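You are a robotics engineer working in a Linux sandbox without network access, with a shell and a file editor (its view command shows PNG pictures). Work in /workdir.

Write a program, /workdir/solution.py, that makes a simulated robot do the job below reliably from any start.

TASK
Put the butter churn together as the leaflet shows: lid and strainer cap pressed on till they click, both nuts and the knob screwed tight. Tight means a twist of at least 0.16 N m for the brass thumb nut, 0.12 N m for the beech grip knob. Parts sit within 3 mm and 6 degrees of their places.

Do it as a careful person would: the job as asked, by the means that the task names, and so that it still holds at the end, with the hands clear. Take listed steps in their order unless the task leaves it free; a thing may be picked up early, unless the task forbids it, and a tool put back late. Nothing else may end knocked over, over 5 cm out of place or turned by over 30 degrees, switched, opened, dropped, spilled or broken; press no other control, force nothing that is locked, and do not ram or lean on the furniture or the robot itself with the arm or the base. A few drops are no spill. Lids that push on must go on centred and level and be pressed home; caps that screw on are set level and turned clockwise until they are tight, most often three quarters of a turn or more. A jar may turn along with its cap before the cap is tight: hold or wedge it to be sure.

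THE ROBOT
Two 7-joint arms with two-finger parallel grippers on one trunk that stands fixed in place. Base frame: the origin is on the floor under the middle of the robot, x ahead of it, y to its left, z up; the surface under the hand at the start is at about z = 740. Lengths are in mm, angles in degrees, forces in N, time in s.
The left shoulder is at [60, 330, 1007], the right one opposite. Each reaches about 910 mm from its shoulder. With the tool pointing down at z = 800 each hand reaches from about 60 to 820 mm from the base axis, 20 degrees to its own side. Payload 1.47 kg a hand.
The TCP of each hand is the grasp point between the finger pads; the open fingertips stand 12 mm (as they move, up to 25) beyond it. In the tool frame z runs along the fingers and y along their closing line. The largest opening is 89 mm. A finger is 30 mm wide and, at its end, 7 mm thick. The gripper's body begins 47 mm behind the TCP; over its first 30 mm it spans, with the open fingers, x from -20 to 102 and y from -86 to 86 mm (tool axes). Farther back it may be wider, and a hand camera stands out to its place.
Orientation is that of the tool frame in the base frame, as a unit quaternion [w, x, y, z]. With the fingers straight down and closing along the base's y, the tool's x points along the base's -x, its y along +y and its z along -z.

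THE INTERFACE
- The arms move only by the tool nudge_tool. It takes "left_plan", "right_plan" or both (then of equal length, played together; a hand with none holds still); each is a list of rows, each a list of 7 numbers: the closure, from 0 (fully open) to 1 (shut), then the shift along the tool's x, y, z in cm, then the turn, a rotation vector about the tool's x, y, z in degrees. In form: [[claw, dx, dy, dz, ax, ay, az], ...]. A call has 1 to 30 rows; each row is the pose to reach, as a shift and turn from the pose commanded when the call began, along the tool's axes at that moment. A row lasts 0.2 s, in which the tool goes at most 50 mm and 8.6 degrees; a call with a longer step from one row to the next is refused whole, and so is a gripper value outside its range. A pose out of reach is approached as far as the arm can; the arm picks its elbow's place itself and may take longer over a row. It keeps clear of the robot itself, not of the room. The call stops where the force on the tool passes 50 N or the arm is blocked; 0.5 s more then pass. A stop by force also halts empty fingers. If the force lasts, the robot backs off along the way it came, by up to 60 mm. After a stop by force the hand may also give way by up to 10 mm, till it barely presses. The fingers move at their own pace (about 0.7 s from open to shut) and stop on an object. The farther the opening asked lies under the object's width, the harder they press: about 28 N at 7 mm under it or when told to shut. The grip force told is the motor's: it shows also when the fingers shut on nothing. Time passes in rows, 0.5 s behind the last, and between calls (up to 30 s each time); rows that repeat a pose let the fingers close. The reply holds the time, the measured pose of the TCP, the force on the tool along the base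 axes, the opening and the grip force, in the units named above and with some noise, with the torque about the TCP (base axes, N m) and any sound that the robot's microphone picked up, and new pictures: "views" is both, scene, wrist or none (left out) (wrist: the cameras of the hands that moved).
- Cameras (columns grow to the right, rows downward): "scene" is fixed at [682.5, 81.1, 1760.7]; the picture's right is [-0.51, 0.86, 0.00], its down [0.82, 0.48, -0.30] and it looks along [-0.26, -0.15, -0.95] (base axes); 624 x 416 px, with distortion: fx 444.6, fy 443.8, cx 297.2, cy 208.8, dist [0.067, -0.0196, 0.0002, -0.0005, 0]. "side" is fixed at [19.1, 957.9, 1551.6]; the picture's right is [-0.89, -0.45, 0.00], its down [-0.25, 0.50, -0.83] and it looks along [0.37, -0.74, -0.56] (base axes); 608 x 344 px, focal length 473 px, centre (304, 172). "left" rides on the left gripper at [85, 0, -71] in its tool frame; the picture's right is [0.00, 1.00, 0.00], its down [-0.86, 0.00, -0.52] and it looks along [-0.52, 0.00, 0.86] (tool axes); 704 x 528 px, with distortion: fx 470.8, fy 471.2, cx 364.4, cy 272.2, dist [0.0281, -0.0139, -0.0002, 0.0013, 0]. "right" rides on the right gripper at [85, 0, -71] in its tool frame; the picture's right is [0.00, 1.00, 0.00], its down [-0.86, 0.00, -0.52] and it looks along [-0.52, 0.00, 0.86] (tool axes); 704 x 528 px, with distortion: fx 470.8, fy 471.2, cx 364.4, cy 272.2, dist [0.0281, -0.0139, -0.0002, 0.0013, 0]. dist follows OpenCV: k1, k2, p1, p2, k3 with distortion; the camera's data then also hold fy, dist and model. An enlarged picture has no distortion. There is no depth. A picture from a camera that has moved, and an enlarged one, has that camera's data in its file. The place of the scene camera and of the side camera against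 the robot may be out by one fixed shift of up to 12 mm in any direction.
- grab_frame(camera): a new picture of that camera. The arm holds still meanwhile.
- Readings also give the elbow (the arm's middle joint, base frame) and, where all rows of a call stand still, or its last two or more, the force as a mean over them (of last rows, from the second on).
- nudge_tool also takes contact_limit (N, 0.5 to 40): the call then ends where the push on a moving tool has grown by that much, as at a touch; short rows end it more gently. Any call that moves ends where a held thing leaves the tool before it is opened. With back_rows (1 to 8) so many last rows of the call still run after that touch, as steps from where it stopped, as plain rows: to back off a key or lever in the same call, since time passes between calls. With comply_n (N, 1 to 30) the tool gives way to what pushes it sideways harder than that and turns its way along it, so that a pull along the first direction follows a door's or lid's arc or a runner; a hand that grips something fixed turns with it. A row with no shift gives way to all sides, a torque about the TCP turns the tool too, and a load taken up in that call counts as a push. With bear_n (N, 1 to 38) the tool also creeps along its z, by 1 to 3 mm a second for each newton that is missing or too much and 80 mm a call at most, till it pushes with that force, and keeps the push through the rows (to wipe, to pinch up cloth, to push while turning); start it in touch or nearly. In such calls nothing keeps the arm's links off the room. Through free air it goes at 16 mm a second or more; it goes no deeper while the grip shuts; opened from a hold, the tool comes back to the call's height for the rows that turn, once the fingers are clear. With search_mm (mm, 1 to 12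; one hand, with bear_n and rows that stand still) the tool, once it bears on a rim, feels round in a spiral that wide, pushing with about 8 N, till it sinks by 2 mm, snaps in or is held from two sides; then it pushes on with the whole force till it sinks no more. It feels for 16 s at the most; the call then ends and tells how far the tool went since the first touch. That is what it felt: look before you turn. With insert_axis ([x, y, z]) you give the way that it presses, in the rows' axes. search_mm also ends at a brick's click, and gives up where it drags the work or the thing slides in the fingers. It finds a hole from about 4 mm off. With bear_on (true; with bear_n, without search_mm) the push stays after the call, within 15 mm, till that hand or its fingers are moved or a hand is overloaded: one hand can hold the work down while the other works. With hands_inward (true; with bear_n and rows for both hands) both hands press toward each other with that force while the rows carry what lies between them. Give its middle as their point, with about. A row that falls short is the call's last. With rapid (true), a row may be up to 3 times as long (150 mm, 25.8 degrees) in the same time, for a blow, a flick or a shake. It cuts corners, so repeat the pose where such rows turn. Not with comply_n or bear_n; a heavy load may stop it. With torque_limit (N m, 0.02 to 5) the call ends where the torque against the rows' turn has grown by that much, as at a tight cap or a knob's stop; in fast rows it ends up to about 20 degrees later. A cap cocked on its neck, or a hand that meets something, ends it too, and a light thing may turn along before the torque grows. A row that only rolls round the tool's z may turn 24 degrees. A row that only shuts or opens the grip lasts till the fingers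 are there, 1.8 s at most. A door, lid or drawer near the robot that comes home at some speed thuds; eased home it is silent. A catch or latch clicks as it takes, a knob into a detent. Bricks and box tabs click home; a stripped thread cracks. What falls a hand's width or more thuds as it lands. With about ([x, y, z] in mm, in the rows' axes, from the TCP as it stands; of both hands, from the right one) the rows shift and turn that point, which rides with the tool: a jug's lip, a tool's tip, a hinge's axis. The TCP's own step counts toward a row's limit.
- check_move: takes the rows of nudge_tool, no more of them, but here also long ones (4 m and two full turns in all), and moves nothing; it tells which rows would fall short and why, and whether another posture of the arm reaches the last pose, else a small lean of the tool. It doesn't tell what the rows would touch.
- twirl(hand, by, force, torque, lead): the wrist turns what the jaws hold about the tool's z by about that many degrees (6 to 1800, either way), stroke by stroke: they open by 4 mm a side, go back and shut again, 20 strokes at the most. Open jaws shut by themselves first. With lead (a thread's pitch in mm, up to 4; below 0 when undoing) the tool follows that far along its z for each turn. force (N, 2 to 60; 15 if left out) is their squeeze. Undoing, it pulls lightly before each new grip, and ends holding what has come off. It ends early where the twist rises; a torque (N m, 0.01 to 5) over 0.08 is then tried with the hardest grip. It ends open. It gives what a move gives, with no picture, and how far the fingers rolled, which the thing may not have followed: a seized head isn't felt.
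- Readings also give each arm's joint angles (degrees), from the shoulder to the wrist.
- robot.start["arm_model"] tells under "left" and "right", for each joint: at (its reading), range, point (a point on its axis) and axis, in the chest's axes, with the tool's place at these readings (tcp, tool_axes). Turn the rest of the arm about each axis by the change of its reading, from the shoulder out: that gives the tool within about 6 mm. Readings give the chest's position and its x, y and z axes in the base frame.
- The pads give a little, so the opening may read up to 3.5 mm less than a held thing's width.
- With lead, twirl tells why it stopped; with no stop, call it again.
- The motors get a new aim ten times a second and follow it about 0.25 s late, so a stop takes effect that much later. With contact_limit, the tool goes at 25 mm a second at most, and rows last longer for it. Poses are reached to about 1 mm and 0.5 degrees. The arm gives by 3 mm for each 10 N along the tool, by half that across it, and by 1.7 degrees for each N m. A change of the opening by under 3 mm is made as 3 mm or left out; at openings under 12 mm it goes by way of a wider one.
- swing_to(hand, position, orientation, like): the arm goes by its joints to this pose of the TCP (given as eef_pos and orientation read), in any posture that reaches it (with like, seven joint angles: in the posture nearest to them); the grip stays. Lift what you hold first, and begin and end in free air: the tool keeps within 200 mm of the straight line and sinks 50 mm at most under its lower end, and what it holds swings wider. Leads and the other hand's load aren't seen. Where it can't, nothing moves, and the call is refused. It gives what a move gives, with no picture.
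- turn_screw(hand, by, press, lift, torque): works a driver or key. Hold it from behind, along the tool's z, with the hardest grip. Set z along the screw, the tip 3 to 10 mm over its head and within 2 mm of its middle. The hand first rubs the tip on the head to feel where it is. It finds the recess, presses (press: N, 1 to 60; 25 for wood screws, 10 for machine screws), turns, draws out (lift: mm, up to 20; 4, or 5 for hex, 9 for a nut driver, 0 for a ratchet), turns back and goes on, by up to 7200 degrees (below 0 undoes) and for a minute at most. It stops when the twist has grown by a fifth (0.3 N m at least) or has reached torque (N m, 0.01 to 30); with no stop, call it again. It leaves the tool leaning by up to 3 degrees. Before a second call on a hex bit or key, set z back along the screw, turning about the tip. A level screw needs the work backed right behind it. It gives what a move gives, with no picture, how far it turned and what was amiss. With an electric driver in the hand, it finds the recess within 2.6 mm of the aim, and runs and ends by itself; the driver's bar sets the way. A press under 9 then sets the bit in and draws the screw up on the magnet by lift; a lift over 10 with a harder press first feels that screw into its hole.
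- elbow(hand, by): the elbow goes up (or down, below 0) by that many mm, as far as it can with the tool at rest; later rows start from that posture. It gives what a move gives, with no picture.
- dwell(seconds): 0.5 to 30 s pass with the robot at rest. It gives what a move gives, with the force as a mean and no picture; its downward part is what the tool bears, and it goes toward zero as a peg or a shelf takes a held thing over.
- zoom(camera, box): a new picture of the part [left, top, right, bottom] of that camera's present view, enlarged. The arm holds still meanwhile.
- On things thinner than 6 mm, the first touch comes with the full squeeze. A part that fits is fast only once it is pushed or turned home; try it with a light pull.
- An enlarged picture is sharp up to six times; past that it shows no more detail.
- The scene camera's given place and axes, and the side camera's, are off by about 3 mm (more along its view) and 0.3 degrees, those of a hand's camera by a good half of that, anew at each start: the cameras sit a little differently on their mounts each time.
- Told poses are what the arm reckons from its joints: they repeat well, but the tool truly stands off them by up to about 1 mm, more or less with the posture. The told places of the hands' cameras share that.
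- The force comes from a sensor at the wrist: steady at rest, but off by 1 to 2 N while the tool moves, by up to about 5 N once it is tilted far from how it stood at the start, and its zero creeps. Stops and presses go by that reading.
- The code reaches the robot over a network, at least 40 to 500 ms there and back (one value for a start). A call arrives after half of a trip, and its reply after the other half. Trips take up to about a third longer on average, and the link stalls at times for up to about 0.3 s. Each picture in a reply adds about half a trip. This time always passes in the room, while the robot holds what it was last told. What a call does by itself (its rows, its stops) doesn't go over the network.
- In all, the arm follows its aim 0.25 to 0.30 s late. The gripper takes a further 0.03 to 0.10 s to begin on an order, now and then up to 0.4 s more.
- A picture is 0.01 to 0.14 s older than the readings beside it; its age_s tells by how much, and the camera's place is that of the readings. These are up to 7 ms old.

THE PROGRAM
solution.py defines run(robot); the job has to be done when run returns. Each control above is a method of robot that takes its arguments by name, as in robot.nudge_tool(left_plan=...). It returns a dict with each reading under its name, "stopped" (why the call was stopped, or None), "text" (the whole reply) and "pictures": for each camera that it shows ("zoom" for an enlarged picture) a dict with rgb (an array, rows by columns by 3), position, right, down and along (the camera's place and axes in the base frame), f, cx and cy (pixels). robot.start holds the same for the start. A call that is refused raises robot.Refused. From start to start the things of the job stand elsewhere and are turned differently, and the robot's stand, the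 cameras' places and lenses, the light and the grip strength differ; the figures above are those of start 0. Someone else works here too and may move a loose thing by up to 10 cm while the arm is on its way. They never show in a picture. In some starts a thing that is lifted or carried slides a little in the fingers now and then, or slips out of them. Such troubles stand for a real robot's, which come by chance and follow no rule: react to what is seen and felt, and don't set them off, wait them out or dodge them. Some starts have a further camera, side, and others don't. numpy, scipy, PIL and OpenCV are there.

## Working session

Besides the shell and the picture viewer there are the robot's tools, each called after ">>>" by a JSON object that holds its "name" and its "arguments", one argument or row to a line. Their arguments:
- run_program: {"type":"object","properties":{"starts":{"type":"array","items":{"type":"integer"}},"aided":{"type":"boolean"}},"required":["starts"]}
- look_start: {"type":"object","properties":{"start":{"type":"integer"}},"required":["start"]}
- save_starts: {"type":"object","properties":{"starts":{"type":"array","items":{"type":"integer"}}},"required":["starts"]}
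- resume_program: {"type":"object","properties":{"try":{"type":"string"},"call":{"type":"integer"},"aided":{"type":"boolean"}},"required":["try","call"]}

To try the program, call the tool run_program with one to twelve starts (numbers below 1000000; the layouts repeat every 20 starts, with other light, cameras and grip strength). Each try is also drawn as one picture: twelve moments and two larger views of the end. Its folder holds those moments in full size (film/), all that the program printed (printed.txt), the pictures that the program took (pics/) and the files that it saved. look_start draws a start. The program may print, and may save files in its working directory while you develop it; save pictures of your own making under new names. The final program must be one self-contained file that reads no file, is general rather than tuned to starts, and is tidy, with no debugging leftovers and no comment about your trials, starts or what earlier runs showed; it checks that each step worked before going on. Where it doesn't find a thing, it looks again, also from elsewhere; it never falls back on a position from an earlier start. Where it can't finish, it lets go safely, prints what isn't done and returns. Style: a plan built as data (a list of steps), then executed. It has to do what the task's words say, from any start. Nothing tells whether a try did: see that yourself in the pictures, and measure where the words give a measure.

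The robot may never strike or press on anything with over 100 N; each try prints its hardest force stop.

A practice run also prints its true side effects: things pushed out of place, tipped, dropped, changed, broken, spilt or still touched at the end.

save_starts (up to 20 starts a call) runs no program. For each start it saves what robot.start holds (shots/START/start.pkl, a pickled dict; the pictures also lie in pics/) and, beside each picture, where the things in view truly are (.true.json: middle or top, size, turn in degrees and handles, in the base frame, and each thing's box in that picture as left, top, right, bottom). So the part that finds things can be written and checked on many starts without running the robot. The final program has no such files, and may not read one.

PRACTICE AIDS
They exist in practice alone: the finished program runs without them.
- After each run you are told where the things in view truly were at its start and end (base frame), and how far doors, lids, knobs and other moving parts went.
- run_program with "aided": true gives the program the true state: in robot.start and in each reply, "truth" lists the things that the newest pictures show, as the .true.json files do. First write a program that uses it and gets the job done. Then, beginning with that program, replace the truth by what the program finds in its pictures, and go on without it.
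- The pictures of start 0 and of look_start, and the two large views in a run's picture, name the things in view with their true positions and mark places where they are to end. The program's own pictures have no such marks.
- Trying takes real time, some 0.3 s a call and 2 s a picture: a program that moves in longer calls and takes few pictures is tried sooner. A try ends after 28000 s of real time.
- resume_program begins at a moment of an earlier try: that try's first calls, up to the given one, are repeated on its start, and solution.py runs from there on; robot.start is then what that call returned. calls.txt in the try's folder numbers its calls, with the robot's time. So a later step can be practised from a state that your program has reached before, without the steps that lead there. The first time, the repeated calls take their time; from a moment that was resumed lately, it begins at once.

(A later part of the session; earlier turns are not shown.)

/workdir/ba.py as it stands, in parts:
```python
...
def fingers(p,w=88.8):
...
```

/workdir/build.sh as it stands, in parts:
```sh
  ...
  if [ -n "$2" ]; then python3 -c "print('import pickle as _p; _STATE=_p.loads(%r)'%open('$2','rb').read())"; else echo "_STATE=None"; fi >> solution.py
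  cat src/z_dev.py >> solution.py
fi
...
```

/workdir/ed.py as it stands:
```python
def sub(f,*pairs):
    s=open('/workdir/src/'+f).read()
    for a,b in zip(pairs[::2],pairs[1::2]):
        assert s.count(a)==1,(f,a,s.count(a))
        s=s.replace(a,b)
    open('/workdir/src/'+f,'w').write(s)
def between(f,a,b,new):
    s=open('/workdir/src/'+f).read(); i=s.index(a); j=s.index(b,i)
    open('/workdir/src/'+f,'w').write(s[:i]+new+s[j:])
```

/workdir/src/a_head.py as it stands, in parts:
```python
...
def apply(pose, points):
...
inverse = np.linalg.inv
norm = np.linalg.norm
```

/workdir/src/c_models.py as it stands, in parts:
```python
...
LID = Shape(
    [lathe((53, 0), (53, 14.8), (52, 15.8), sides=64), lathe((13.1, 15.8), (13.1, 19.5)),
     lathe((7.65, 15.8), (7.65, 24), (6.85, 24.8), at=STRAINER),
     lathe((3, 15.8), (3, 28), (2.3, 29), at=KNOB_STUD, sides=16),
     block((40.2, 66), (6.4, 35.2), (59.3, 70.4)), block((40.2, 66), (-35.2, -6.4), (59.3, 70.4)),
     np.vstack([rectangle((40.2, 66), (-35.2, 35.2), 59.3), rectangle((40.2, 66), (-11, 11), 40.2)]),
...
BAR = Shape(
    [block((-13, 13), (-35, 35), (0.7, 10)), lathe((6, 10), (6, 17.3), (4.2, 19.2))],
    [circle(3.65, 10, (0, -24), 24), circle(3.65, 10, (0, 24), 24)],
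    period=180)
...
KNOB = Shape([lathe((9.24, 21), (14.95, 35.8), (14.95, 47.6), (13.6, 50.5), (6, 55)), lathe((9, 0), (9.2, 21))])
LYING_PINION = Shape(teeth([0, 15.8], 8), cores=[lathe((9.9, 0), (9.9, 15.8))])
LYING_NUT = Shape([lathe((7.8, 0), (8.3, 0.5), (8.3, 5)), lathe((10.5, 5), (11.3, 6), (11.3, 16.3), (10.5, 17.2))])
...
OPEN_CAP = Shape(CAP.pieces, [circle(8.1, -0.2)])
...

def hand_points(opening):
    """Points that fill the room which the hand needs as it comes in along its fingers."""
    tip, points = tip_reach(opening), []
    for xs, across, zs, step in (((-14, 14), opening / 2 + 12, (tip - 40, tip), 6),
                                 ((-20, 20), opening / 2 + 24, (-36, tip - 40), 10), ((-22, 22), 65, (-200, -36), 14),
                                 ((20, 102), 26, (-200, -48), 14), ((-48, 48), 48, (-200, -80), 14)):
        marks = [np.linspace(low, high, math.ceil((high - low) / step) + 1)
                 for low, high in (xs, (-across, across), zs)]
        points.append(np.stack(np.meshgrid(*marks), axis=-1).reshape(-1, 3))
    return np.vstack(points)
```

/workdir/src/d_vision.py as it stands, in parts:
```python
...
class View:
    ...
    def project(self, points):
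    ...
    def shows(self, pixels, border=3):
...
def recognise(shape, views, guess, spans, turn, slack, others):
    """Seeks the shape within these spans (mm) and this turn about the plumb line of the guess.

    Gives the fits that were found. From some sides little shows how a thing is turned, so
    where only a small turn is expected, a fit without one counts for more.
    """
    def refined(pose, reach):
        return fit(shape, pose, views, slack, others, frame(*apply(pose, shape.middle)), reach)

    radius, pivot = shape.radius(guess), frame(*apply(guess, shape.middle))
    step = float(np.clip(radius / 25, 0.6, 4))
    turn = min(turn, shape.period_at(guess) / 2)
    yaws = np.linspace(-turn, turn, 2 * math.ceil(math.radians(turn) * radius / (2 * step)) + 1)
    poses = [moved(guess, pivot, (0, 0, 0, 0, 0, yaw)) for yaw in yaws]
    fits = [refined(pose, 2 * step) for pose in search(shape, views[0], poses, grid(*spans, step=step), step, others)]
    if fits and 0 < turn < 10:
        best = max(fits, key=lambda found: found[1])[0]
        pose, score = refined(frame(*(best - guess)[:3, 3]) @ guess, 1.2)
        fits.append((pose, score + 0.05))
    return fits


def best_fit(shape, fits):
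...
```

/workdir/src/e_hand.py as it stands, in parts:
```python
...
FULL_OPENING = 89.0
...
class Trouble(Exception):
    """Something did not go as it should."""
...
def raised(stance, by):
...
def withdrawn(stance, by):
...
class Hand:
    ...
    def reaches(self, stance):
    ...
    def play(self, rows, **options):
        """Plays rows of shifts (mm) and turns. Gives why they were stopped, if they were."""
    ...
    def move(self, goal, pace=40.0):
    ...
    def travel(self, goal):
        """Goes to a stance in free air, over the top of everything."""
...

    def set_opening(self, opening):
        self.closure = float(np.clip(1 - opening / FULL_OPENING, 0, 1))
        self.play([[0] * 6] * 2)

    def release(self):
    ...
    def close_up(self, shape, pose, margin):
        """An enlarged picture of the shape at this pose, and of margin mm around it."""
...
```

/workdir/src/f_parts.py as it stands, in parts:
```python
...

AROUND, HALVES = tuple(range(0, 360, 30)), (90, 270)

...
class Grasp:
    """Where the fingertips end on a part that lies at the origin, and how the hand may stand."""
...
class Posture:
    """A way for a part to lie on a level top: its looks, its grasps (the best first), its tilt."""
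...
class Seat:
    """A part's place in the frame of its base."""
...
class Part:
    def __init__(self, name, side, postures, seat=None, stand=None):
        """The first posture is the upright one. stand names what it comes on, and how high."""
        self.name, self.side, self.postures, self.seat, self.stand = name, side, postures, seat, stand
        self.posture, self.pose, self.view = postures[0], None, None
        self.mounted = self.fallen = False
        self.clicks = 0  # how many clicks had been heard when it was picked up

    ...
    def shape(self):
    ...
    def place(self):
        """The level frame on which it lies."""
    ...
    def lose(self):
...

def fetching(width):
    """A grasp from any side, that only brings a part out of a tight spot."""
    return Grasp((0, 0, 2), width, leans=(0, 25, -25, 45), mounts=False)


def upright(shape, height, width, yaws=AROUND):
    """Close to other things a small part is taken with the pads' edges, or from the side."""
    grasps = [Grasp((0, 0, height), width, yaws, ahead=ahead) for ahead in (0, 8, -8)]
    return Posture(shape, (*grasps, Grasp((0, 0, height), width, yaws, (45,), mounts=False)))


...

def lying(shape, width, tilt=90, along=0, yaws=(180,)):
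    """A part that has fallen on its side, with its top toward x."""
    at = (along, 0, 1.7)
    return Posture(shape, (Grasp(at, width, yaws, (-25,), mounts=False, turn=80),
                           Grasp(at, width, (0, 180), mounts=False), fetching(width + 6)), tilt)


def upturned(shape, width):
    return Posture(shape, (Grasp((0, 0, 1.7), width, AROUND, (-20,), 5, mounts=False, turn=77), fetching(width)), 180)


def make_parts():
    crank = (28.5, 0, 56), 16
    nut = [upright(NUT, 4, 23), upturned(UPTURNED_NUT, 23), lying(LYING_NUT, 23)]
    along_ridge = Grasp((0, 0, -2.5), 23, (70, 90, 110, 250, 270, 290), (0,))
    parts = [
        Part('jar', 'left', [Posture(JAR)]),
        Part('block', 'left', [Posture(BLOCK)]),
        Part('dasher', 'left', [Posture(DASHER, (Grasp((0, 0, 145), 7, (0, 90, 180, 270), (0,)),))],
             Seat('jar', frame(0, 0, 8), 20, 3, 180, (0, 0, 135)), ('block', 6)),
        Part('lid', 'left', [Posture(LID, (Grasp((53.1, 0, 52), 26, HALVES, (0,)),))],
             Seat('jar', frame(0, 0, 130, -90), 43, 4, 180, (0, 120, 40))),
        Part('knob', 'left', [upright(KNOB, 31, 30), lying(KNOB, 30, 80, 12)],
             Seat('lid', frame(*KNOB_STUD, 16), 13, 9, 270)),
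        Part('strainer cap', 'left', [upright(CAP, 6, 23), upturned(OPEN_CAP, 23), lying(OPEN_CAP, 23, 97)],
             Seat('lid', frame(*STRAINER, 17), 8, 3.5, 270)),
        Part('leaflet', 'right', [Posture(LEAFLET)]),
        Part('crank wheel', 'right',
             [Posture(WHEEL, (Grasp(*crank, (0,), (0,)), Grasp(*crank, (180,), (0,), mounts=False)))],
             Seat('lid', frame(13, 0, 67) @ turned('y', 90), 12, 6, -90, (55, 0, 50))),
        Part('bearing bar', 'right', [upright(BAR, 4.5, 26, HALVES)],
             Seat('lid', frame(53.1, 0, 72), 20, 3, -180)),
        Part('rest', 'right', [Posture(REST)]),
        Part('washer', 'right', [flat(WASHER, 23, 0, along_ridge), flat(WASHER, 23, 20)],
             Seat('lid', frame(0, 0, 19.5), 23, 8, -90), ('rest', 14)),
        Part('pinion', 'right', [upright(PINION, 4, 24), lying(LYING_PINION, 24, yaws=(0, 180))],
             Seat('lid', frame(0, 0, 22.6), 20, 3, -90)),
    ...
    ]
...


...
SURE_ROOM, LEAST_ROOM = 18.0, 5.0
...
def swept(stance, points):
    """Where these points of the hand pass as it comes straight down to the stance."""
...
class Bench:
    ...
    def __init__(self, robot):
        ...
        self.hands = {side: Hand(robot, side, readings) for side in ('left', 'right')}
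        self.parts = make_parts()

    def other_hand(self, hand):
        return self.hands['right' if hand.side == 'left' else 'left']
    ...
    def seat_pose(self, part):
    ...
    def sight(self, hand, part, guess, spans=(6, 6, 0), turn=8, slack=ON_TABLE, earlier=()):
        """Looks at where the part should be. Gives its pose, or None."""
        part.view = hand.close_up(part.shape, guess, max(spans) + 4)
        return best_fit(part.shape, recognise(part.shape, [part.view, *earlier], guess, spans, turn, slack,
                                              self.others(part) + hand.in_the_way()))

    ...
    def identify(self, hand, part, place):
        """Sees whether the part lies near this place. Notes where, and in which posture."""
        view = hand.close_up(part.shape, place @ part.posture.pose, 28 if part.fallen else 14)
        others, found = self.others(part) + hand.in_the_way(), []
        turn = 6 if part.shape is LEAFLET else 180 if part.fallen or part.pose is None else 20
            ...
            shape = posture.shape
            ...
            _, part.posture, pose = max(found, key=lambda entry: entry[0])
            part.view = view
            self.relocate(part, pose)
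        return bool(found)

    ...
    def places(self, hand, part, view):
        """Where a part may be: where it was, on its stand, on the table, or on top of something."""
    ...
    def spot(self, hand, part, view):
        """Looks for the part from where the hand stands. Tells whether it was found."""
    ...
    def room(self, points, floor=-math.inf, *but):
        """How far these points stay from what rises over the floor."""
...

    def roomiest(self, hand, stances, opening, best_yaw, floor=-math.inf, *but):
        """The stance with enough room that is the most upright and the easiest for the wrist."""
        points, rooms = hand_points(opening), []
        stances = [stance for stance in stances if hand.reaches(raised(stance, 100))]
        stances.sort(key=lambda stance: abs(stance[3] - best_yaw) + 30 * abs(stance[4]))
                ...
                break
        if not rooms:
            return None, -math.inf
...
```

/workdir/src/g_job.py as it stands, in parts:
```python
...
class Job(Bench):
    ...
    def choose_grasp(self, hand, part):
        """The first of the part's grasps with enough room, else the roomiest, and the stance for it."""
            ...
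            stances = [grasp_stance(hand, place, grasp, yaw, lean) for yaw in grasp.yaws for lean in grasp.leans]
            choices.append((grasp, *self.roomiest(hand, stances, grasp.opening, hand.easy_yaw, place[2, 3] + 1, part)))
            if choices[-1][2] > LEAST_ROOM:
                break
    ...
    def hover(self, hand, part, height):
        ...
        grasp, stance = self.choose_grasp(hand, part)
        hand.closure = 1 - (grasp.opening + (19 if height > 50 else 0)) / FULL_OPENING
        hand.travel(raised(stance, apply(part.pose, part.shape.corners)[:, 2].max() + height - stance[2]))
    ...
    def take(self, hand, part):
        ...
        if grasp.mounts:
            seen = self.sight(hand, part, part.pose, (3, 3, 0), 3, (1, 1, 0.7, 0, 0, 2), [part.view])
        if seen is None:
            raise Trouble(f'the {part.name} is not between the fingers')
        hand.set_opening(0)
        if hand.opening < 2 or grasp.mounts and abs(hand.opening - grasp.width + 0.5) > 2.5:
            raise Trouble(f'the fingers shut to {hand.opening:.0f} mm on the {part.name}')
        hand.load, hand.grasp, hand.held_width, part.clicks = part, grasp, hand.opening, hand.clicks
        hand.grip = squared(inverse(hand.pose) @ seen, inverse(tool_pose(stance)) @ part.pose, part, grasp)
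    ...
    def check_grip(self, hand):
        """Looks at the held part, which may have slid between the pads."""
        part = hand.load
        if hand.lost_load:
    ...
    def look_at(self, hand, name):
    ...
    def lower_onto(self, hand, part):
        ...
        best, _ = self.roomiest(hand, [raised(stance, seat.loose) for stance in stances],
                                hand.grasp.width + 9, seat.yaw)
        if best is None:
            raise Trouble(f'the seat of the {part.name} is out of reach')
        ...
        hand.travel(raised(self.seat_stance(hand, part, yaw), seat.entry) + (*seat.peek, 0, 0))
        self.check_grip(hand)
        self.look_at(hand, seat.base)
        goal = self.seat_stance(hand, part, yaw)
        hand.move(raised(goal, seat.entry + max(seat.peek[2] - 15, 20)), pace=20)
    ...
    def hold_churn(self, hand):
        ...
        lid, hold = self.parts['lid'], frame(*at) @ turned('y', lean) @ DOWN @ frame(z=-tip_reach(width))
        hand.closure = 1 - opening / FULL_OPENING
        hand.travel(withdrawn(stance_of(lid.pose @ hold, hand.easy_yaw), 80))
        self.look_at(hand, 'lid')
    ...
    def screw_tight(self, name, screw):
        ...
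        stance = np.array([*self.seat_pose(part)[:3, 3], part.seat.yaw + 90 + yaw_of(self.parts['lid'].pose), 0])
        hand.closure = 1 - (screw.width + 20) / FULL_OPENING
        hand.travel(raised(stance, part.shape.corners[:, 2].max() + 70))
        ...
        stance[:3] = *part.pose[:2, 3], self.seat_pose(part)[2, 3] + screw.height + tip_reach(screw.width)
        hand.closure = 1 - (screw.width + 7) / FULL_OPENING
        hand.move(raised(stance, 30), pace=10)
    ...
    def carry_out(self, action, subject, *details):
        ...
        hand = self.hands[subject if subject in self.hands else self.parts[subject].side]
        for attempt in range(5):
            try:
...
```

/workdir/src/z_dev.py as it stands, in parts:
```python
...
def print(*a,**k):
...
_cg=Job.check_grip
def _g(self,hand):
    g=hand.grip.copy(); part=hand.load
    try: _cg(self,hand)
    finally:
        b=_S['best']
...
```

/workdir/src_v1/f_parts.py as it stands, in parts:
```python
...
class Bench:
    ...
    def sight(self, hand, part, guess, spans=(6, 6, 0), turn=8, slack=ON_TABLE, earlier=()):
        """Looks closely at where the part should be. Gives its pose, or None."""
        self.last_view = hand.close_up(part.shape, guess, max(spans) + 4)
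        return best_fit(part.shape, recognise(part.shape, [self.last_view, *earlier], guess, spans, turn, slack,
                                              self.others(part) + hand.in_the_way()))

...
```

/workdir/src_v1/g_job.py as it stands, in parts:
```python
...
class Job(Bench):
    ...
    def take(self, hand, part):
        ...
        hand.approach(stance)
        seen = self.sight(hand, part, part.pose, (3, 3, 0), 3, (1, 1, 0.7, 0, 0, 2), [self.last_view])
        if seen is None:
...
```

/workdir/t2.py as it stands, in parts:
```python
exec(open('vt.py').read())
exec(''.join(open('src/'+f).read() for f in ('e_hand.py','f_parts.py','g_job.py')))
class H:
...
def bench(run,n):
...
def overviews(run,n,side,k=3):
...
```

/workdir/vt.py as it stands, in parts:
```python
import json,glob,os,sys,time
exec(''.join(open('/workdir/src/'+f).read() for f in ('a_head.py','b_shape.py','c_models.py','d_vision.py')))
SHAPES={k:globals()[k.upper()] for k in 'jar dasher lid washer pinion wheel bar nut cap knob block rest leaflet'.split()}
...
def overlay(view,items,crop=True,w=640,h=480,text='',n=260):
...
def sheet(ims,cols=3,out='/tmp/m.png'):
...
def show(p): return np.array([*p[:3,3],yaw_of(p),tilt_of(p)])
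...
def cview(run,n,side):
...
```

```bash
cd /workdir; ls runs/037_*/ | head -60; for d in runs/037_*; do echo == $d; grep -iE "drop|TRUE" $d/log.txt | grep -iE "drop" | cut -c1-200 | head -30; done; cat runs/037_start3/printed.txt | head -30 | cut -c1-200
```

```text
runs/037_start3/:
calls.txt
drops_left.pkl
drops_right.pkl
film
film.png
log.txt
pics
printed.txt
solution.py
state_0002.pkl
state_0022.pkl
state_0038.pkl
state_0054.pkl
state_0070.pkl
state_0085.pkl
state_0101.pkl
state_0117.pkl
state_0134.pkl
state_0149.pkl
state_0164.pkl
state_0180.pkl
state_0217.pkl
state_0243.pkl

runs/037_start4/:
calls.txt
drops_left.pkl
drops_right.pkl
film
film.png
log.txt
pics
printed.txt
solution.py
state_0003.pkl
state_0022.pkl
state_0037.pkl
state_0053.pkl
state_0068.pkl
state_0083.pkl
state_0099.pkl
state_0115.pkl
state_0132.pkl
state_0148.pkl
state_0164.pkl
state_0179.pkl
state_0214.pkl
state_0240.pkl

runs/037_start5/:
calls.txt
drops_left.pkl
drops_right.pkl
film
film.png
log.txt
pics
printed.txt
solution.py
== runs/037_start3
  38    64 STEP _drop ('washer',)
  51    90 DROP washer h 120 v 100 from [ 630.  -325.2] TRUE [ 584. -302.  740.  135.  180.]
  54    96 STEP _drop ('pinion',)
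  67   124 DROP pinion h 60 v 100 from [366.6 -33. ] TRUE [359. -81. 740.  93. 180.]
  70   130 STEP _drop ('first nut',)
  83   157 DROP first nut h 260 v 0 from [ 481.1 -277.2] TRUE [ 480. -278.  740. -123.    0.]
  85   161 STEP _drop ('second nut',)
  98   187 DROP second nut h 200 v 0 from [ 529.9 -273.1] TRUE [ 529. -274.  740.  -86.    0.]
 101   193 STEP _drop ('bearing bar',)
 114   220 DROP bearing bar h 200 v 40 from [ 549.2 -123.5] TRUE [ 548. -126.  740.   29.    0.]
 117   226 STEP _drop ('crank wheel',)
 134   262 STEP _drop ('strainer cap',)
 147   287 DROP strainer cap h 260 v 0 from [442.5 300.3] TRUE [491. 370. 740. -30. 180.]
 149   291 STEP _drop ('knob',)
 162   316 DROP knob h 260 v 0 from [512.9 400.2] TRUE [484. 212. 729.  -6.  80.]
 164   320 STEP _drop ('lid',)
 177   347 DROP lid h 60 v 40 from [623.2 161.1] TRUE [625.  215.4 740.  -80.    0. ]
 180   354 STEP _drop ('dasher',)
 193   379 DROP dasher h 60 v 0 from [391.4 184.7] TRUE [393. 185. 746. -78.   0.]
== runs/037_start4
  37    52 STEP _drop ('washer',)
  50    75 DROP washer h 60 v 40 from [ 608.5 -256.1] TRUE [ 609. -258.  754. -106.    0.]
  53    81 STEP _drop ('pinion',)
  68   106 STEP _drop ('first nut',)
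  81   130 DROP first nut h 260 v 0 from [ 466.4 -249. ] TRUE [ 466. -249.  740. -121.    0.]
  83   133 STEP _drop ('second nut',)
  96   156 DROP second nut h 120 v 100 from [ 399.8 -326.2] TRUE [ 457. -267.  740. -104.    0.]
  99   161 STEP _drop ('bearing bar',)
 112   187 DROP bearing bar h 60 v 0 from [ 388.4 -161.6] TRUE [ 389. -166.  740.   43.    0.]
 115   192 STEP _drop ('crank wheel',)
 128   216 DROP crank wheel h 200 v 0 from [ 559.8 -142.6] TRUE [ 556.5 -138.4  740.  -113.     0. ]
 132   222 STEP _drop ('strainer cap',)
 145   246 DROP strainer cap h 60 v 40 from [505.6 296. ] TRUE [444. 256. 740.  13. 180.]
 148   251 STEP _drop ('knob',)
 161   276 DROP knob h 200 v 0 from [408.5 328.8] TRUE [407. 329. 740. -93.   0.]
 164   281 STEP _drop ('lid',)
 177   304 DROP lid h 260 v 0 from [626.8 255.2] TRUE [ 637.9  216.9  740.  -135.    90. ]
 179   306 STEP _drop ('dasher',)
 192   328 DROP dasher h 200 v 40 from [385.7 223.4] TRUE [376. 219. 743. -80.   3.]
== runs/037_start5
  37    57 STEP _drop ('washer',)
  50    82 DROP washer h 120 v 0 from [ 618.5 -299.3] TRUE [ 621. -280.  746.   65.  180.]
  53    88 STEP _drop ('pinion',)
  77   144 DROP pinion h 200 v 40 from [ 445.1 -109.1] TRUE [ 511. -147.  740.  -21.  180.]
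  80   149 STEP _drop ('first nut',)
  93   176 DROP first nut h 200 v 0 from [ 448.8 -193.6] TRUE [ 451. -192.  740. -118.    0.]
  96   181 STEP _drop ('second nut',)
 109   206 DROP second nut h 120 v 100 from [ 530.4 -253.1] TRUE [ 528. -255.  740. -109.    0.]
 112   211 STEP _drop ('bearing bar',)
 126   237 STEP _drop ('crank wheel',)
 139   261 DROP crank wheel h 200 v 40 from [ 633.8 -158.1] TRUE [ 623.7 -133.3  740.   -68.     0. ]
 142   268 STEP _drop ('strainer cap',)
 155   293 DROP strainer cap h 60 v 100 from [430.9 299.6] TRUE [ 429.  301.  740. -107.    0.]
 158   299 STEP _drop ('knob',)
 171   323 DROP knob h 260 v 100 from [604.7 360.9] TRUE [603. 363. 740. -81.   0.]
 173   326 STEP _drop ('lid',)
 186   351 DROP lid h 120 v 0 from [590.6 194.1] TRUE [596.8 247.4 740.  -98.    0. ]
 189   357 STEP _drop ('dasher',)
 202   379 DROP dasher h 260 v 100 from [444.9 156.4] TRUE [443. 157. 746. -76.   0.]
== runs/037_start6
  39    57 STEP _drop ('washer',)
  52    80 DROP washer h 200 v 40 from [ 738.2 -295.2] TRUE [ 738. -186.  740.  -91.    0.]
  55    85 STEP _drop ('pinion',)
  68   111 DROP pinion h 200 v 0 from [394.  -25.6] TRUE [432.   9. 736. -39.  90.]
  71   116 STEP _drop ('first nut',)
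  84   143 DROP first nut h 60 v 40 from [ 389. -155.] TRUE [ 386. -156.  740.  -62.    0.]
  87   148 STEP _drop ('second nut',)
 100   172 DROP second nut h 260 v 100 from [ 543.9 -348.6] TRUE [ 543. -350.  740. -126.    0.]
 102   175 STEP _drop ('bearing bar',)
 115   201 DROP bearing bar h 200 v 100 from [ 385.  -224.8] TRUE [ 384. -225.  740.   21.    0.]
 118   206 STEP _drop ('crank wheel',)
 132   235 DROP crank wheel h 200 v 100 from [ 623.1 -218.4] TRUE [ 617.  -189.9  740.   -75.     0. ]
 136   243 STEP _drop ('strainer cap',)
 158   286 DROP strainer cap h 260 v 0 from [389.1 316. ] TRUE [ 436.  360.  740. -103.    0.]
 160   289 STEP _drop ('knob',)
 173   313 DROP knob h 260 v 0 from [585.9 370.3] TRUE [584. 373. 740. -66.   0.]
 175   316 STEP _drop ('lid',)
 188   339 DROP lid h 260 v 0 from [590.3 187.1] TRUE [ 613.3  238.   740.  -115.     0. ]
 190   342 STEP _drop ('dasher',)
 203   364 DROP dasher h 200 v 0 from [412.7 183.1] TRUE [412. 182. 746. -34.   0.]
Trouble the crank wheel slipped out of the fingers
```

```bash
cd /workdir; grep -h INJECT runs/041_*/log.txt | cut -c1-200; free -m; nproc
```

```text
 126   210 INJECT washer lean 45 low 956 [ 579.2 -300.3  977.8 -309.     0.2] TRUE [ 564. -296.  743.    4.   90.]
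 616   697 INJECT pinion lean 25 low 988 [ 466.6 -155.2 1017.9 -147.1   -0.1] TRUE [ 356. -202.  737. -170.   90.]
 890  1075 INJECT first nut lean 0 low 1006 [ 516.8 -100.8 1039.2 -223.6  -14.7] TRUE [562. -67. 738.  -5.  90.]
1255  1412 INJECT second nut lean 25 low 1003 [ 490.2 -212.6 1032.9 -158.     0.3] TRUE [562. -67. 738.  -5.  90.]
3808  3585 INJECT strainer cap lean 25 low 1003 [ 487.3  124.2 1033.7  233.5    0.1] TRUE [469. 339. 740. -98.   0.]
3892  3715 INJECT knob lean 0 low 999 [ 556.2  174.  1054.8  219.4    0.4] TRUE [ 574.  337.  740. -126.    0.]
 119   194 INJECT washer lean 0 low 817 [ 532.6 -271.1  839.9 -173.7    0.3] TRUE [ 537. -300.  739.   77.  157.]
 370   498 INJECT pinion lean 0 low 987 [ 476.5  -85.5 1017.3  -52.1   -0.1] TRUE [ 475.  -89.  740. -143.    0.]
 488   690 INJECT first nut lean 0 low 771 [ 579.8 -245.5  803.5 -182.4   15.1] TRUE [ 585. -245.  740. -107.    0.]
 584   818 INJECT second nut lean 0 low 1006 [ 539.7 -157.2 1035.4 -141.3    0.1] TRUE [500. -37. 958.   1.   0.]
 120   206 INJECT washer lean 25 low 990 [ 649.9 -225.1 1012.4 -146.6   -0.3] TRUE [ 656. -232.  740. -142.  180.]
 191   303 INJECT pinion lean 45 low 989 [ 477.5 -147.6 1018.  -173.     0. ] TRUE [ 356. -150.  740.  -92.    0.]
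 304   498 INJECT first nut lean 25 low 1005 [ 478.7  -92.4 1035.4 -137.7    0.1] TRUE [ 475. -341.  740.  -61.    0.]
1319  1521 INJECT second nut lean 45 low 1007 [ 530.1  -47.5 1036.3 -174.3   -0.2] TRUE [ 570. -300.  735. -134.   90.]
1491  1710 INJECT strainer cap lean 0 low 771 [558.2 362.8 800.9 149.5   0.4] TRUE [568. 379. 740. -75.   0.]
1570  1834 INJECT knob lean 0 low 1002 [ 430.   273.  1058.1  189.5    0.3] TRUE [414. 308. 729.  -2.  80.]
 123   200 INJECT washer lean 0 low 991 [ 577.5 -189.6 1012.7 -205.5    0. ] TRUE [ 586. -174.  740.  152.  180.]
 212   292 INJECT pinion lean 0 low 990 [ 461.9  -85.4 1021.8 -226.4  -15.2] TRUE [464. -62. 740. -76.   0.]
 347   504 INJECT first nut lean 45 low 993 [ 451.9  -35.3 1022.1 -184.1   -0.1] TRUE [340. -27. 740. -57. 180.]
 453   629 INJECT second nut lean 0 low 1007 [ 502.3  -38.2 1035.7 -184.1    0.7] TRUE [ 500.  -39.  958. -142.    0.]
 483   673 INJECT strainer cap lean 0 low 1003 [ 507.4  295.6 1033.7  150.9   -0.2] TRUE [ 672.  593.  740. -125.    0.]
 119   204 INJECT washer lean 25 low 991 [ 510.1  -67.2 1013.  -153.5   -0.1] TRUE [ 616. -301.  754.  -98.    0.]
 192   285 INJECT pinion lean 45 low 991 [ 397.5  -89.5 1023.8 -251.4  -15.3] TRUE [ 393.  -83.  740. -101.    0.]
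 332   521 INJECT first nut lean 25 low 1006 [ 437.7  -18.4 1035.4 -182.     0.6] TRUE [ 449. -193.  740.  -96.    0.]
 123   205 INJECT washer lean 0 low 900 [ 737.6 -295.1  921.9 -169.6    0. ] TRUE [ 731. -263.  740.  -81.   18.]
 278   369 INJECT pinion lean 25 low 990 [ 476.3  -14.8 1023.3 -102.3  -14.7] TRUE [  3. 230.  41. 117.  90.]
1098  1416 INJECT first nut lean 0 low 887 [ 387.7 -156.   914.9 -182.1    0.3] TRUE [ 394. -172.  740.   27.   90.]
1320  1662 INJECT second nut lean 25 low 1007 [ 550.6 -100.  1036.7 -175.2   -0.3] TRUE [500. -66. 958. -30.   0.]
1740  2054 INJECT strainer cap lean 0 low 887 [436.2 358.5 917.4 150.9   0. ] TRUE [511. 485. 738.   5.  97.]
2163  2654 INJECT knob lean 25 low 1002 [ 559.5  195.  1058.5  209.8    0.3] TRUE [ 578.  196.  728. -158.   81.]
               total        used        free      shared  buff/cache   available
Mem:            3984         366        3546          13         311        3618
Swap:              0           0           0
2
```

```bash
cd /workdir; rm -rf src_v3; cp -r src src_v3; cat > /tmp/e1.py <<'EOF'
from ed import *
sub('c_models.py',
'''def hand_points(opening):
    """Points that fill the room which the hand needs as it comes in along its fingers."""
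''','''def hand_points(opening, hollow=False):
    """Points that fill the room which the hand needs; if hollow, not the gap between its fingers."""
''',
'''    return np.vstack(points)
''','''    if hollow:
        points[0] = points[0][np.abs(points[0][:, 1]) > opening / 2 - 1]
    return np.vstack(points)

''')
sub('d_vision.py',
'''        fits.append((pose, score + 0.05))
    return fits
''','''        fits.append((pose, score + 0.05))
    return [*fits, refined(guess, 1.5)]
''')
sub('e_hand.py',
'''    def set_opening(self, opening):
        self.closure = float(np.clip(1 - opening / FULL_OPENING, 0, 1))
        self.play([[0] * 6] * 2)
''','''    def aim_opening(self, opening):
        """The fingers go to this opening during the next move."""
        self.closure = float(np.clip(1 - opening / FULL_OPENING, 0, 1))

    def set_opening(self, opening):
        self.aim_opening(opening)
        self.play([[0] * 6] * 2)
''')
sub('f_parts.py',
'''        self.posture, self.pose, self.view = postures[0], None, None
''','''        self.posture, self.pose = postures[0], None
''',
'''        self.parts = make_parts()
''','''        self.parts = make_parts()
        self.last_view = None
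''',
'''        part.view = hand.close_up(part.shape, guess, max(spans) + 4)
        return best_fit(part.shape, recognise(part.shape, [part.view, *earlier], guess, spans, turn, slack,
''','''        self.last_view = hand.close_up(part.shape, guess, max(spans) + 4)
        return best_fit(part.shape, recognise(part.shape, [self.last_view, *earlier], guess, spans, turn, slack,
''',
'''        view = hand.close_up(part.shape, place @ part.posture.pose, 28 if part.fallen else 14)
''','''        view = self.last_view = hand.close_up(part.shape, place @ part.posture.pose, 28 if part.fallen else 14)
''',
'''            part.view = view
''','',
'''    def roomiest(self, hand, stances, opening, best_yaw, floor=-math.inf, *but):
        """The stance with enough room that is the most upright and the easiest for the wrist."""
        points, rooms = hand_points(opening), []
''','''    def roomiest(self, hand, stances, points, best_yaw, floor=-math.inf, *but):
        """The stance with enough room for these points of the hand that is the easiest for the wrist."""
        rooms = []
''')
between('f_parts.py','def fetching(width):','def upright(','''def fetching(width, yaws=AROUND, at=(0, 0, 1.7)):
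    """A grasp that only brings a part out of a tight spot."""
    return Grasp(at, width, yaws, (0, 25, -25, 45), mounts=False)


''')
between('f_parts.py','def lying(','def upturned(','''def lying(shape, width, length, tilt=90, along=0, yaws=(180,)):
    """A part that has fallen on its side, with its top toward x."""
    at = (along, 0, 1.7)
    grasps = [Grasp(at, width, yaws, (-25,), mounts=False, turn=80), fetching(width, (0, 180), at),
              fetching(length + 4, CROSSWISE)]
    return Posture(shape, tuple(grasp for grasp in grasps if grasp.opening < FULL_OPENING), tilt)


''')
sub('f_parts.py',
"AROUND, HALVES = tuple(range(0, 360, 30)), (90, 270)","AROUND, HALVES, CROSSWISE = tuple(range(0, 360, 30)), (90, 270), (70, 90, 110, 250, 270, 290)",
"lying(LYING_NUT, 23)]","lying(LYING_NUT, 23, 20)]",
"23, (70, 90, 110, 250, 270, 290), (0,))","23, CROSSWISE, (0,))\n    bar = [upright(BAR, 4.5, 26, HALVES), lying(BAR, 70, 20, 90, -4), lying(BAR, 70, 26, 134),\n           lying(BAR, 70, 26, 180, yaws=(0, 180))]",
"[Posture(LID, (Grasp((53.1, 0, 52), 26, HALVES, (0,)),))],","[Posture(LID, (Grasp((53.1, 0, 52), 26, HALVES, (0,)),)), lying(LID, 70, 92, 90, 18)],",
"lying(KNOB, 30, 80, 12)","lying(KNOB, 30, 56, 80, 12)",
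"lying(OPEN_CAP, 23, 97)","lying(OPEN_CAP, 23, 20, 97)",
"""[upright(BAR, 4.5, 26, HALVES)],
             Seat(""","bar, Seat(",
"lying(LYING_PINION, 24, yaws=(0, 180))","lying(LYING_PINION, 24, 20, yaws=(0, 180))")
sub('g_job.py',
'''            choices.append((grasp, *self.roomiest(hand, stances, grasp.opening, hand.easy_yaw, place[2, 3] + 1, part)))
''','''            points = hand_points(grasp.opening)
            choices.append((grasp, *self.roomiest(hand, stances, points, hand.easy_yaw, place[2, 3] + 1, part)))
''',
"hand.closure = 1 - (grasp.opening + (19 if height > 50 else 0)) / FULL_OPENING","hand.aim_opening(grasp.opening + (19 if height > 50 else 0))",
"(1, 1, 0.7, 0, 0, 2), [part.view])","(1, 1, 0.7, 0, 0, 2), [self.last_view])",
'''        """Looks at the held part, which may have slid between the pads."""
''','''        """Looks at the held part, which may have slid between the pads. Tells whether it was made out."""
''',
'''        if seen is None:
            raise Trouble(f'the {part.name} cannot be made out in the fingers')
        if norm(apply(seen, part.shape.corners) - apply(pose, part.shape.corners), axis=1).max() > 1:
            hand.grip = inverse(hand.pose) @ seen
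''','''        if seen is None:
            return False
        if norm(apply(seen, part.shape.corners) - apply(pose, part.shape.corners), axis=1).max() > 1:
            hand.grip = inverse(hand.pose) @ seen
        return True
''',
'''                                hand.grasp.width + 9, seat.yaw)
''','''                                hand_points(hand.grasp.width + 9, hollow=True), seat.yaw)
''',
'''        self.check_grip(hand)
        self.look_at(hand, seat.base)
''','''        if not self.check_grip(hand):
            raise Trouble(f'the {part.name} cannot be made out in the fingers')
        self.look_at(hand, seat.base)
''',
'''        hand.closure = 1 - opening / FULL_OPENING
        hand.travel(withdrawn(''','''        hand.aim_opening(opening)
        hand.travel(withdrawn(''',
'''        hand.closure = 1 - opening / FULL_OPENING
        hand.travel(raised(stance, 60))''','''        hand.aim_opening(opening)
        hand.travel(raised(stance, 60))''',
"hand.closure = 1 - (screw.width + 20) / FULL_OPENING","hand.aim_opening(screw.width + 20)",
"hand.closure = 1 - (screw.width + 7) / FULL_OPENING","hand.aim_opening(screw.width + 7)",
"for attempt in range(5):","for attempt in range(8):")
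sub('z_dev.py',"    try: _cg(self,hand)\n","    try: return _cg(self,hand)\n")
EOF
python3 /tmp/e1.py 2>&1 || (cp /tmp/e1.py e1.py; python3 e1.py; rm e1.py); ./build.sh dev; awk 'length>120' src/[a-y]*.py; grep -n "closure" src/*.py
```

```text
src/e_hand.py:40:        self.closure = 1 - self.opening / FULL_OPENING
src/e_hand.py:116:        plan = [[self.closure, *(float(v) / 10 for v in row[:3]), *map(float, row[3:])] for row in rows]
src/e_hand.py:196:        self.closure = float(np.clip(1 - opening / FULL_OPENING, 0, 1))
src/z_dev.py:91:        'hands':{k:{a:(getattr(h,a) if a!='load' else h.load and h.load.name) for a in ('closure','drift','camera_fix','yaw_offset','mount','lens_pose','load','grip','clicks')} for k,h in job.hands.items()},
```

```bash
cd /workdir; python3 - <<'EOF'
from ed import *
sub('e_hand.py',"        self.closure = 1 - self.opening / FULL_OPENING\n","        self.aim_opening(self.opening)\n")
EOF
diff <(cat src_v3/[a-y]*.py) <(cat src/[a-y]*.py) | grep -c '^>' ; ./build.sh dev
cat > /tmp/t5.py <<'EOF'
__name__='x'; exec(open('t2.py').read())
b=bench('042_start133',327); part=b.parts['bearing bar']; part.lose()
ims=[]
for c in overviews('042_start133',313,'right',6):
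    v,tool=cview('042_start133',c,'right'); h=H(tool,'right'); t=time.time()
    pl=list(b.places(h,part,v)); d=[round(math.dist(p[:2,3],(385,-216))) for p in pl]
    print(c,bool(v.shows(v.project(np.array([385,-216,745.])),10)),d,round(time.time()-t,1))
    i=next((i for i,x in enumerate(d) if x<12),None)
    if i is not None:
        h.close_up=lambda *a,v=v:v
        r=b.identify(h,part,pl[i]); print('  ',r,part.posture.tilt,show(part.pose) if r else None)
        if r:
            ims.append(overlay(v,[(part.shape,part.pose)],w=400,h=300)); g,s=b.choose_grasp(h,part); print(g,s)
        part.lose()
sheet(ims)
# room at the seats
for run in ('042_start128','042_start130'):
    b=bench(run,9999)
    for name,w,z in (('washer',23,-2.5),('pinion',24,4),('bearing bar',26,4.5),('first nut',23,4),('strainer cap',23,6),('knob',30,31)):
        order=['washer','pinion','crank wheel','bearing bar','first nut','second nut','strainer cap','knob']
        keep={k:b.parts[k].pose for k in order}
        for k in order[order.index(name):]: b.parts[k].pose=None
        part=b.parts[name]; h=H(np.eye(4),part.side); seat=b.seat_pose(part)
        out=[]
        for yaw in range(0,360,30):
            st=np.array([*seat[:3,3]+(0,0,z+25+part.seat.loose),yaw-360*(part.side=='right'),0]); out.append(round(b.room(swept(st,hand_points(w+9,True)))))
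        print(run,name,part.seat.yaw,out)
        for k in order: b.parts[k].pose=keep[k]
EOF
python3 /tmp/t5.py
```

```text
52
322 True [0, 10, 10, 12, 15, 15] 9.4
   True 90 [ 394.04 -210.96  752.93 -150.96   90.  ]
Grasp(at=(-4, 0, 1.7), width=70, yaws=(0, 180), leans=(0, 25, -25, 45), ahead=0, mounts=False, turn=0) [ 388.84 -213.84  760.13 -150.96    0.  ]
337 True [2, 7, 11, 107, 85, 14] 8.4
   True 90 [ 391.79 -211.4   753.07 -151.02   90.  ]
Grasp(at=(-4, 0, 1.7), width=70, yaws=(0, 180), leans=(0, 25, -25, 45), ahead=0, mounts=False, turn=0) [ 386.58 -214.28  760.27 -151.02    0.  ]
347 False [288, 101, 148, 347, 275, 361] 5.2
357 True [0, 404, 419, 438, 425, 412] 6.4
   True 90 [ 393.41 -211.35  752.99 -150.96   90.  ]
Grasp(at=(-4, 0, 1.7), width=70, yaws=(0, 180), leans=(0, 25, -25, 45), ahead=0, mounts=False, turn=0) [ 388.21 -214.24  760.19 -150.96    0.  ]
367 True [0, 9, 10, 10, 12, 373] 9.2
   True 90 [ 393.61 -211.21  752.98 -150.8    90.  ]
Grasp(at=(-4, 0, 1.7), width=70, yaws=(0, 180), leans=(0, 25, -25, 45), ahead=0, mounts=False, turn=0) [ 388.41 -214.11  760.18 -150.8     0.  ]
378 False [467, 797, 749, 760, 696, 368] 7.8
042_start128 washer -90 [-1, 0, 3, 1, 3, 1, -1, 0, 3, 1, 3, 1]
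042_start128 pinion -90 [-1, 0, 2, 5, 3, 0, -1, 0, 2, 5, 3, 0]
042_start128 bearing bar -180 [2, -1, 0, 0, 1, -1, 2, -1, 0, 0, 1, -1]
042_start128 first nut -180 [3, 0, 5, 5, 5, 0, 3, 0, 5, 5, 5, 0]
042_start128 strainer cap 270 [-1, -2, -2, -2, -1, -2, -1, -2, -2, 0, 4, -2]
042_start128 knob 270 [7, 3, 11, 18, 12, 3, 7, 3, 11, 18, 12, 3]
042_start130 washer -90 [-1, 1, 3, 1, 2, 0, -1, 1, 3, 1, 2, 0]
042_start130 pinion -90 [-1, 0, 3, 5, 2, 0, -1, 0, 3, 5, 2, 0]
042_start130 bearing bar -180 [2, -1, 1, -1, 0, -1, 2, -1, 1, -1, 0, -1]
042_start130 first nut -180 [3, 0, 5, 5, 5, 0, 3, 0, 5, 5, 5, 0]
042_start130 strainer cap 270 [-1, -2, -1, -2, -2, -2, -1, -2, -1, -1, 4, -2]
042_start130 knob 270 [7, 3, 12, 18, 11, 3, 7, 3, 12, 18, 11, 3]
```

```bash
cd /workdir; python3 - <<'EOF'
from ed import *
between('f_parts.py','    def roomiest(','        if not rooms:','''    def roomiest(self, hand, stances, points, best_yaw, enough, floor=-math.inf, *but):
        """The easiest stance with enough room for these points of the hand, else one of the roomiest."""
        stances, rooms = [stance for stance in stances if hand.reaches(raised(stance, 100))], []
        stances.sort(key=lambda stance: abs(stance[3] - best_yaw) + 30 * abs(stance[4]))
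        for stance in stances:
            rooms.append(self.room(swept(stance, points), floor, *but))
            if rooms[-1] >= enough:
                return stance, rooms[-1]
''')
sub('g_job.py','''            points = hand_points(grasp.opening)
            choices.append((grasp, *self.roomiest(hand, stances, points, hand.easy_yaw, place[2, 3] + 1, part)))
''','''            choices.append((grasp, *self.roomiest(hand, stances, hand_points(grasp.opening), hand.easy_yaw,
                                                  SURE_ROOM, place[2, 3] + 1, part)))
''',"hollow=True), seat.yaw)","hollow=True), seat.yaw, 0)")
EOF
./build.sh dev; grep -h "lower_onto" runs/042_*/log.txt runs/040*/log.txt | cut -c1-170 | sort -k4,5 | awk '{$1="";$2=""; print}' | cut -c1-130
```

```text
  lower_onto ('bearing bar', True, 'off', array([ 0.8, 0.7, -0.3]), array([ 532.1, 0.3, 971.3, -177.2, 0.4]), array([-0.1, -0.4, 0
  lower_onto ('bearing bar', True, 'off', array([ 0.4, 0.8, -1.4]), array([ 485. , -13.5, 971.5, -179.3, 0.2]), array([ 0.3, -0.2,
  lower_onto ('bearing bar', True, 'off', array([ 0.7, 0. , -0.8]), array([ 485.3, -18.9, 973.6, -179. , -14.5]), array([ 0.2, -0.
  lower_onto ('bearing bar', True, 'off', array([ 0.3, 0.5, -0.8]), array([ 492.1, -64.8, 971.8, -183.9, 0.1]), array([ 0.2, 0.1, 
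  lower_onto ('bearing bar', True, 'off', array([-0.3, 0.5, -0.3]), array([ 492.1, -25. , 973.2, -179.4, -0.1]), array([-0.2, 0.2,
  lower_onto ('bearing bar', True, 'off', array([ 0.5, -0.1, -1.5]), array([ 485.6, -18.7, 974.2, -179.3, -14.8]), array([-0.5, -0
  lower_onto ('crank wheel', True, 'off', array([-0.2, 0.2, -1.1]), array([533.2, -40.5, 906.8, -87.6, 90.1]), array([-0.8, 1.2, 0
  lower_onto ('crank wheel', True, 'off', array([-0. , -0.1, -0.9]), array([483.6, -55.3, 910.8, -89.4, 90.2]), array([0.7, 0.6, 3
  lower_onto ('crank wheel', True, 'off', array([ 0.3, 0. , -1. ]), array([476.6, -60.2, 905.7, -88.7, 90.1]), array([-3.2, 1.1, 1
  lower_onto ('crank wheel', True, 'off', array([ 0.3, 0.1, -1.1]), array([ 489.6, -105.6, 908.1, -94. , 93.2]), array([-1. , 0. ,
  lower_onto ('crank wheel', True, 'off', array([ 0.2, 0. , -0.9]), array([492.5, -65.7, 908. , -89.2, 90.1]), array([-1.6, -0.3, 
  lower_onto ('crank wheel', True, 'off', array([ 0. , -0.3, -0.2]), array([478.1, -60.3, 908.5, -89.1, 91.6]), array([0.4, 0.8, 0
  lower_onto ('crank wheel', True, 'off', array([0.3, 0.4, 0.7]), array([476.1, -92.2, 908.6, -87.5, 94.9]), array([ 0.3, 0. , -1.
  lower_onto ('dasher', True, 'off', array([ 1. , -0.3, 1.6]), array([532.5, 52.3, 918.1, 180.7, -0.1]), array([-0.2, -0.3, 0.3]))
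  lower_onto ('dasher', True, 'off', array([-0.4, -1.4, 1.6]), array([478.3, 34.5, 918. , 180.2, 0. ]), array([0. , 0. , 0.3]))
  lower_onto ('dasher', True, 'off', array([1.9, 0.2, 0.9]), array([485.8, 37.6, 919.4, 181.5, 0.4]), array([-0.6, -0.3, 0.3]))
  lower_onto ('dasher', True, 'off', array([1.1, 0.4, 1.2]), array([472.6, 1.3, 920.9, 181.4, 0.5]), array([-0.2, -0.4, -0.2]))
  lower_onto ('dasher', True, 'off', array([-0.2, 0. , 1.9]), array([478.1, 33.6, 919. , 181.3, 0.2]), array([0.2, 0.2, 0. ]))
  lower_onto ('dasher', True, 'off', array([ 0. , -0.5, 1. ]), array([491.1, 25.6, 918.9, 180.6, -0.1]), array([0.1, 0. , 0.3]))
  lower_onto ('dasher', True, 'off', array([ 0.2, -0.7, -0.4]), array([491.9, -10.2, 918.7, 181.7, -0.1]), array([ 0.3, -0.5, -0.2
  lower_onto ('first nut', True, 'off', array([0.3, 0.3, 5.1]), array([ 508.6, -0.7, 987.1, -132.6, -0.4]), array([-0.4, -0.5, 0.2
  lower_onto ('first nut', True, 'off', array([-0.4, -0.4, 4.8]), array([ 460.4, -14.7, 986.8, -179.2, -0. ]), array([-0.4, 0. , 0
  lower_onto ('first nut', True, 'off', array([-0.9, -0.4, 4.2]), array([ 453.2, -18.6, 987.2, -133.9, -0.3]), array([-0.1, -0.6, 
  lower_onto ('first nut', True, 'off', array([0.2, 0. , 4.8]), array([ 468.1, -63.9, 987.5, -138.9, -0.1]), array([ 0.4, -0.1, 0.
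  lower_onto ('first nut', True, 'off', array([ 0. , -0.2, 5. ]), array([ 468.7, -26.3, 986.2, -178.5, 0.1]), array([-0.2, 0.5, 0.
  lower_onto ('first nut', True, 'off', array([0.4, 0.2, 7.5]), array([ 454.2, -19.4, 990.6, -134.1, 0.1]), array([-0.4, -0.3, 0.2
  lower_onto ('knob', True, 'off', array([0.1, 0.8, 6.6]), array([496. , 72.1, 949.2, 270.7, -0.3]), array([-0.1, -1. , 0.1]))
  lower_onto ('knob', True, 'off', array([0. , 0.6, 6.9]), array([539.6, 87.7, 947.5, 272.7, 0.2]), array([-0.7, -0.4, 0.6]))
  lower_onto ('knob', True, 'off', array([0.4, 0.2, 6.3]), array([510.1, 24.8, 946.6, 263.5, 0.2]), array([-0.3, 0.5, 0.8]))
  lower_onto ('knob', True, 'off', array([0.5, 1.3, 5.9]), array([505.3, 62.1, 949.8, 268.4, -0.1]), array([-0.6, 0.4, -0.5]))
  lower_onto ('knob', True, 'off', array([-0.5, 0.7, 7. ]), array([487.9, 69.8, 948.5, 270.7, 0.2]), array([-0.3, 0.9, 0.8]))
  lower_onto ('knob', True, 'off', array([-0.3, 0.8, 6.4]), array([488.7, 68.3, 949.3, 269.7, 0.4]), array([-0.2, 0.5, 0.3]))
  lower_onto ('lid', True, 'off', array([0.1, 0.1, 1.2]), array([532.2, -0.9, 948.6, 181.7, 0.1]), array([-0.4, -0.3, -1.9]))
  lower_onto ('lid', True, 'off', array([ 0.2, -0.4, 2.4]), array([479.4, -19.2, 948.4, 180.9, -0. ]), array([-0.1, 0. , -2.1]))
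  lower_onto ('lid', True, 'off', array([ 0.1, -0.4, 2. ]), array([484.7, -15.7, 949.7, 180.8, -0. ]), array([-0.6, 0.1, -1.7]))
  lower_onto ('lid', True, 'off', array([ 0.2, -0.2, 1.5]), array([479.7, -19.6, 950.2, 180.7, 0.2]), array([-0.4, -0.1, -1.8]))
  lower_onto ('lid', True, 'off', array([0. , 0.2, 1.3]), array([492.2, -27.7, 948.6, 181.8, -0. ]), array([-0.1, 0.1, -2.8]))
  lower_onto ('lid', True, 'off', array([ 0.2, -0.2, 1.9]), array([492. , -63.6, 947.8, 180.4, 0.1]), array([ 0.1, -0.7, -1.9]))
  lower_onto ('lid', True, 'off', array([0.7, 0.7, 1.2]), array([476.2, -50.5, 948.7, 182.6, -0. ]), array([-0.9, 0.4, -2.4]))
  lower_onto ('pinion', True, 'off', array([ 0.8, 0.3, -0.3]), array([ 536.7, 49.9, 925.1, -208.7, -15. ]), array([-0.6, -0.3, 0.1
  lower_onto ('pinion', True, 'off', array([0.3, 0.4, 0.1]), array([ 484.6, 39.6, 922.8, -178. , 0.5]), array([ 0.3, -0.2, 0.5]))
  lower_onto ('pinion', True, 'off', array([-0.2, 0.3, 0.3]), array([476. , 34.8, 920.9, -89.4, -0.2]), array([0. , 1.1, 0.9]))
  lower_onto ('pinion', True, 'off', array([-0.3, 0.2, 0.5]), array([492. , -11.4, 922.9, 9.9, 0.6]), array([0.2, 0.1, 0.1]))
  lower_onto ('pinion', True, 'off', array([-0. , 0.1, 0.8]), array([ 492.6, 28. , 924.3, -150.4, 0.1]), array([0.1, 0.8, 0.2]))
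  lower_onto ('pinion', True, 'off', array([ 0.2, 0.1, -0.2]), array([ 478.2, 33.5, 922.6, -269.8, 0.2]), array([-0.4, -0.3, 0.4])
  lower_onto ('pinion', True, 'off', array([ 0.4, -0.2, 0.2]), array([472.8, -0. , 922.5, -57. , -0.3]), array([ 0.3, -0.7, 0.6]))
  lower_onto ('second nut', True, 'off', array([ 0.6, -0.2, 5.5]), array([ 508.9, -14.1, 987.7, -179.8, 0.1]), array([-0.3, -0.2, 
  lower_onto ('second nut', True, 'off', array([ 0.2, -0. , 5.1]), array([ 556.3, 1. , 986.5, -222.2, -0.4]), array([-0.5, -0.9, 0
  lower_onto ('second nut', True, 'off', array([ 0.1, -0.1, 4.8]), array([ 516.1, -66.8, 987.1, -229.1, 0. ]), array([1.1, 0.2, 0.
  lower_onto ('second nut', True, 'off', array([ 0.4, -0.5, 5.4]), array([ 502.3, -18.1, 986.7, -178.7, -0.2]), array([ 0.2, -0.4,
  lower_onto ('second nut', True, 'off', array([-0. , -0.7, 5.4]), array([ 517.3, -25.6, 986.2, -179.4, 0.1]), array([0.4, 0.1, 0.
  lower_onto ('second nut', True, 'off', array([-0.2, 0.5, 3.9]), array([ 501. , -18.4, 986.9, -225.2, -0.4]), array([-0.3, -0.1, 
  lower_onto ('strainer cap', True, 'off', array([ 0.4, -0.1, -0.1]), array([448.6, 51.9, 919.7, 300.6, -0.1]), array([-1.2, -1.1,
  lower_onto ('strainer cap', True, 'off', array([-0.1, 0.6, 1.5]), array([493.3, 64.4, 919.2, 303. , 0.3]), array([-0.5, -0.8, 1.
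  lower_onto ('strainer cap', True, 'off', array([0.2, 1. , 0.5]), array([462. , 6.5, 918.5, 295.4, 0.6]), array([-3.8, 7.9, 10.5]
  lower_onto ('strainer cap', True, 'off', array([ 0.5, -1. , 1. ]), array([456.6, 40.9, 920.9, 298.4, -0.7]), array([-0.9, 1.2, 1
  lower_onto ('strainer cap', True, 'off', array([0.7, 0.1, 0.4]), array([441.1, 48.2, 919. , 301.4, -0.2]), array([-0.6, 0.7, 0.3
  lower_onto ('strainer cap', True, 'off', array([ 0.1, -0.2, 1.4]), array([441.1, 47.8, 920.2, 299. , -0. ]), array([ 0.2, 0.3, -
  lower_onto ('washer', True, 'off', array([0.8, 0.2, 3. ]), array([ 530.7, 53.3, 915.5, -127.1, 0.2]), array([-0.1, -0.3, 0.2]))
  lower_onto ('washer', True, 'off', array([-0.7, 0.1, 3.2]), array([ 483.8, 39.3, 916.1, -179.5, -0.1]), array([ 0.1, -0.3, 0. ])
  lower_onto ('washer', True, 'off', array([-0.4, 0. , 1.7]), array([475.7, 35. , 914.4, -89.4, -0.3]), array([-0.1, -0.4, 1.2]))
  lower_onto ('washer', True, 'off', array([-0. , -0.1, 3. ]), array([ 491.4, -11.6, 916. , -213.7, 0.2]), array([0.6, 0.4, 0.6]))
  lower_onto ('washer', True, 'off', array([ 1.6, -0.2, 7.2]), array([ 491.3, 27.5, 922.3, -153.8, 0.1]), array([1.3, 1.9, 6.2]))
  lower_onto ('washer', True, 'off', array([ 0.5, 0.5, -0.2]), array([ 476.8, 34.5, 915.6, -123.7, -0.3]), array([ 0.1, -0.3, 0.7]
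  lower_onto ('washer', True, 'off', array([0.1, 0.3, 3.2]), array([472.3, 1.4, 915.6, -87.8, -0.1]), array([ 0.1, -1.1, 1. ]))
```

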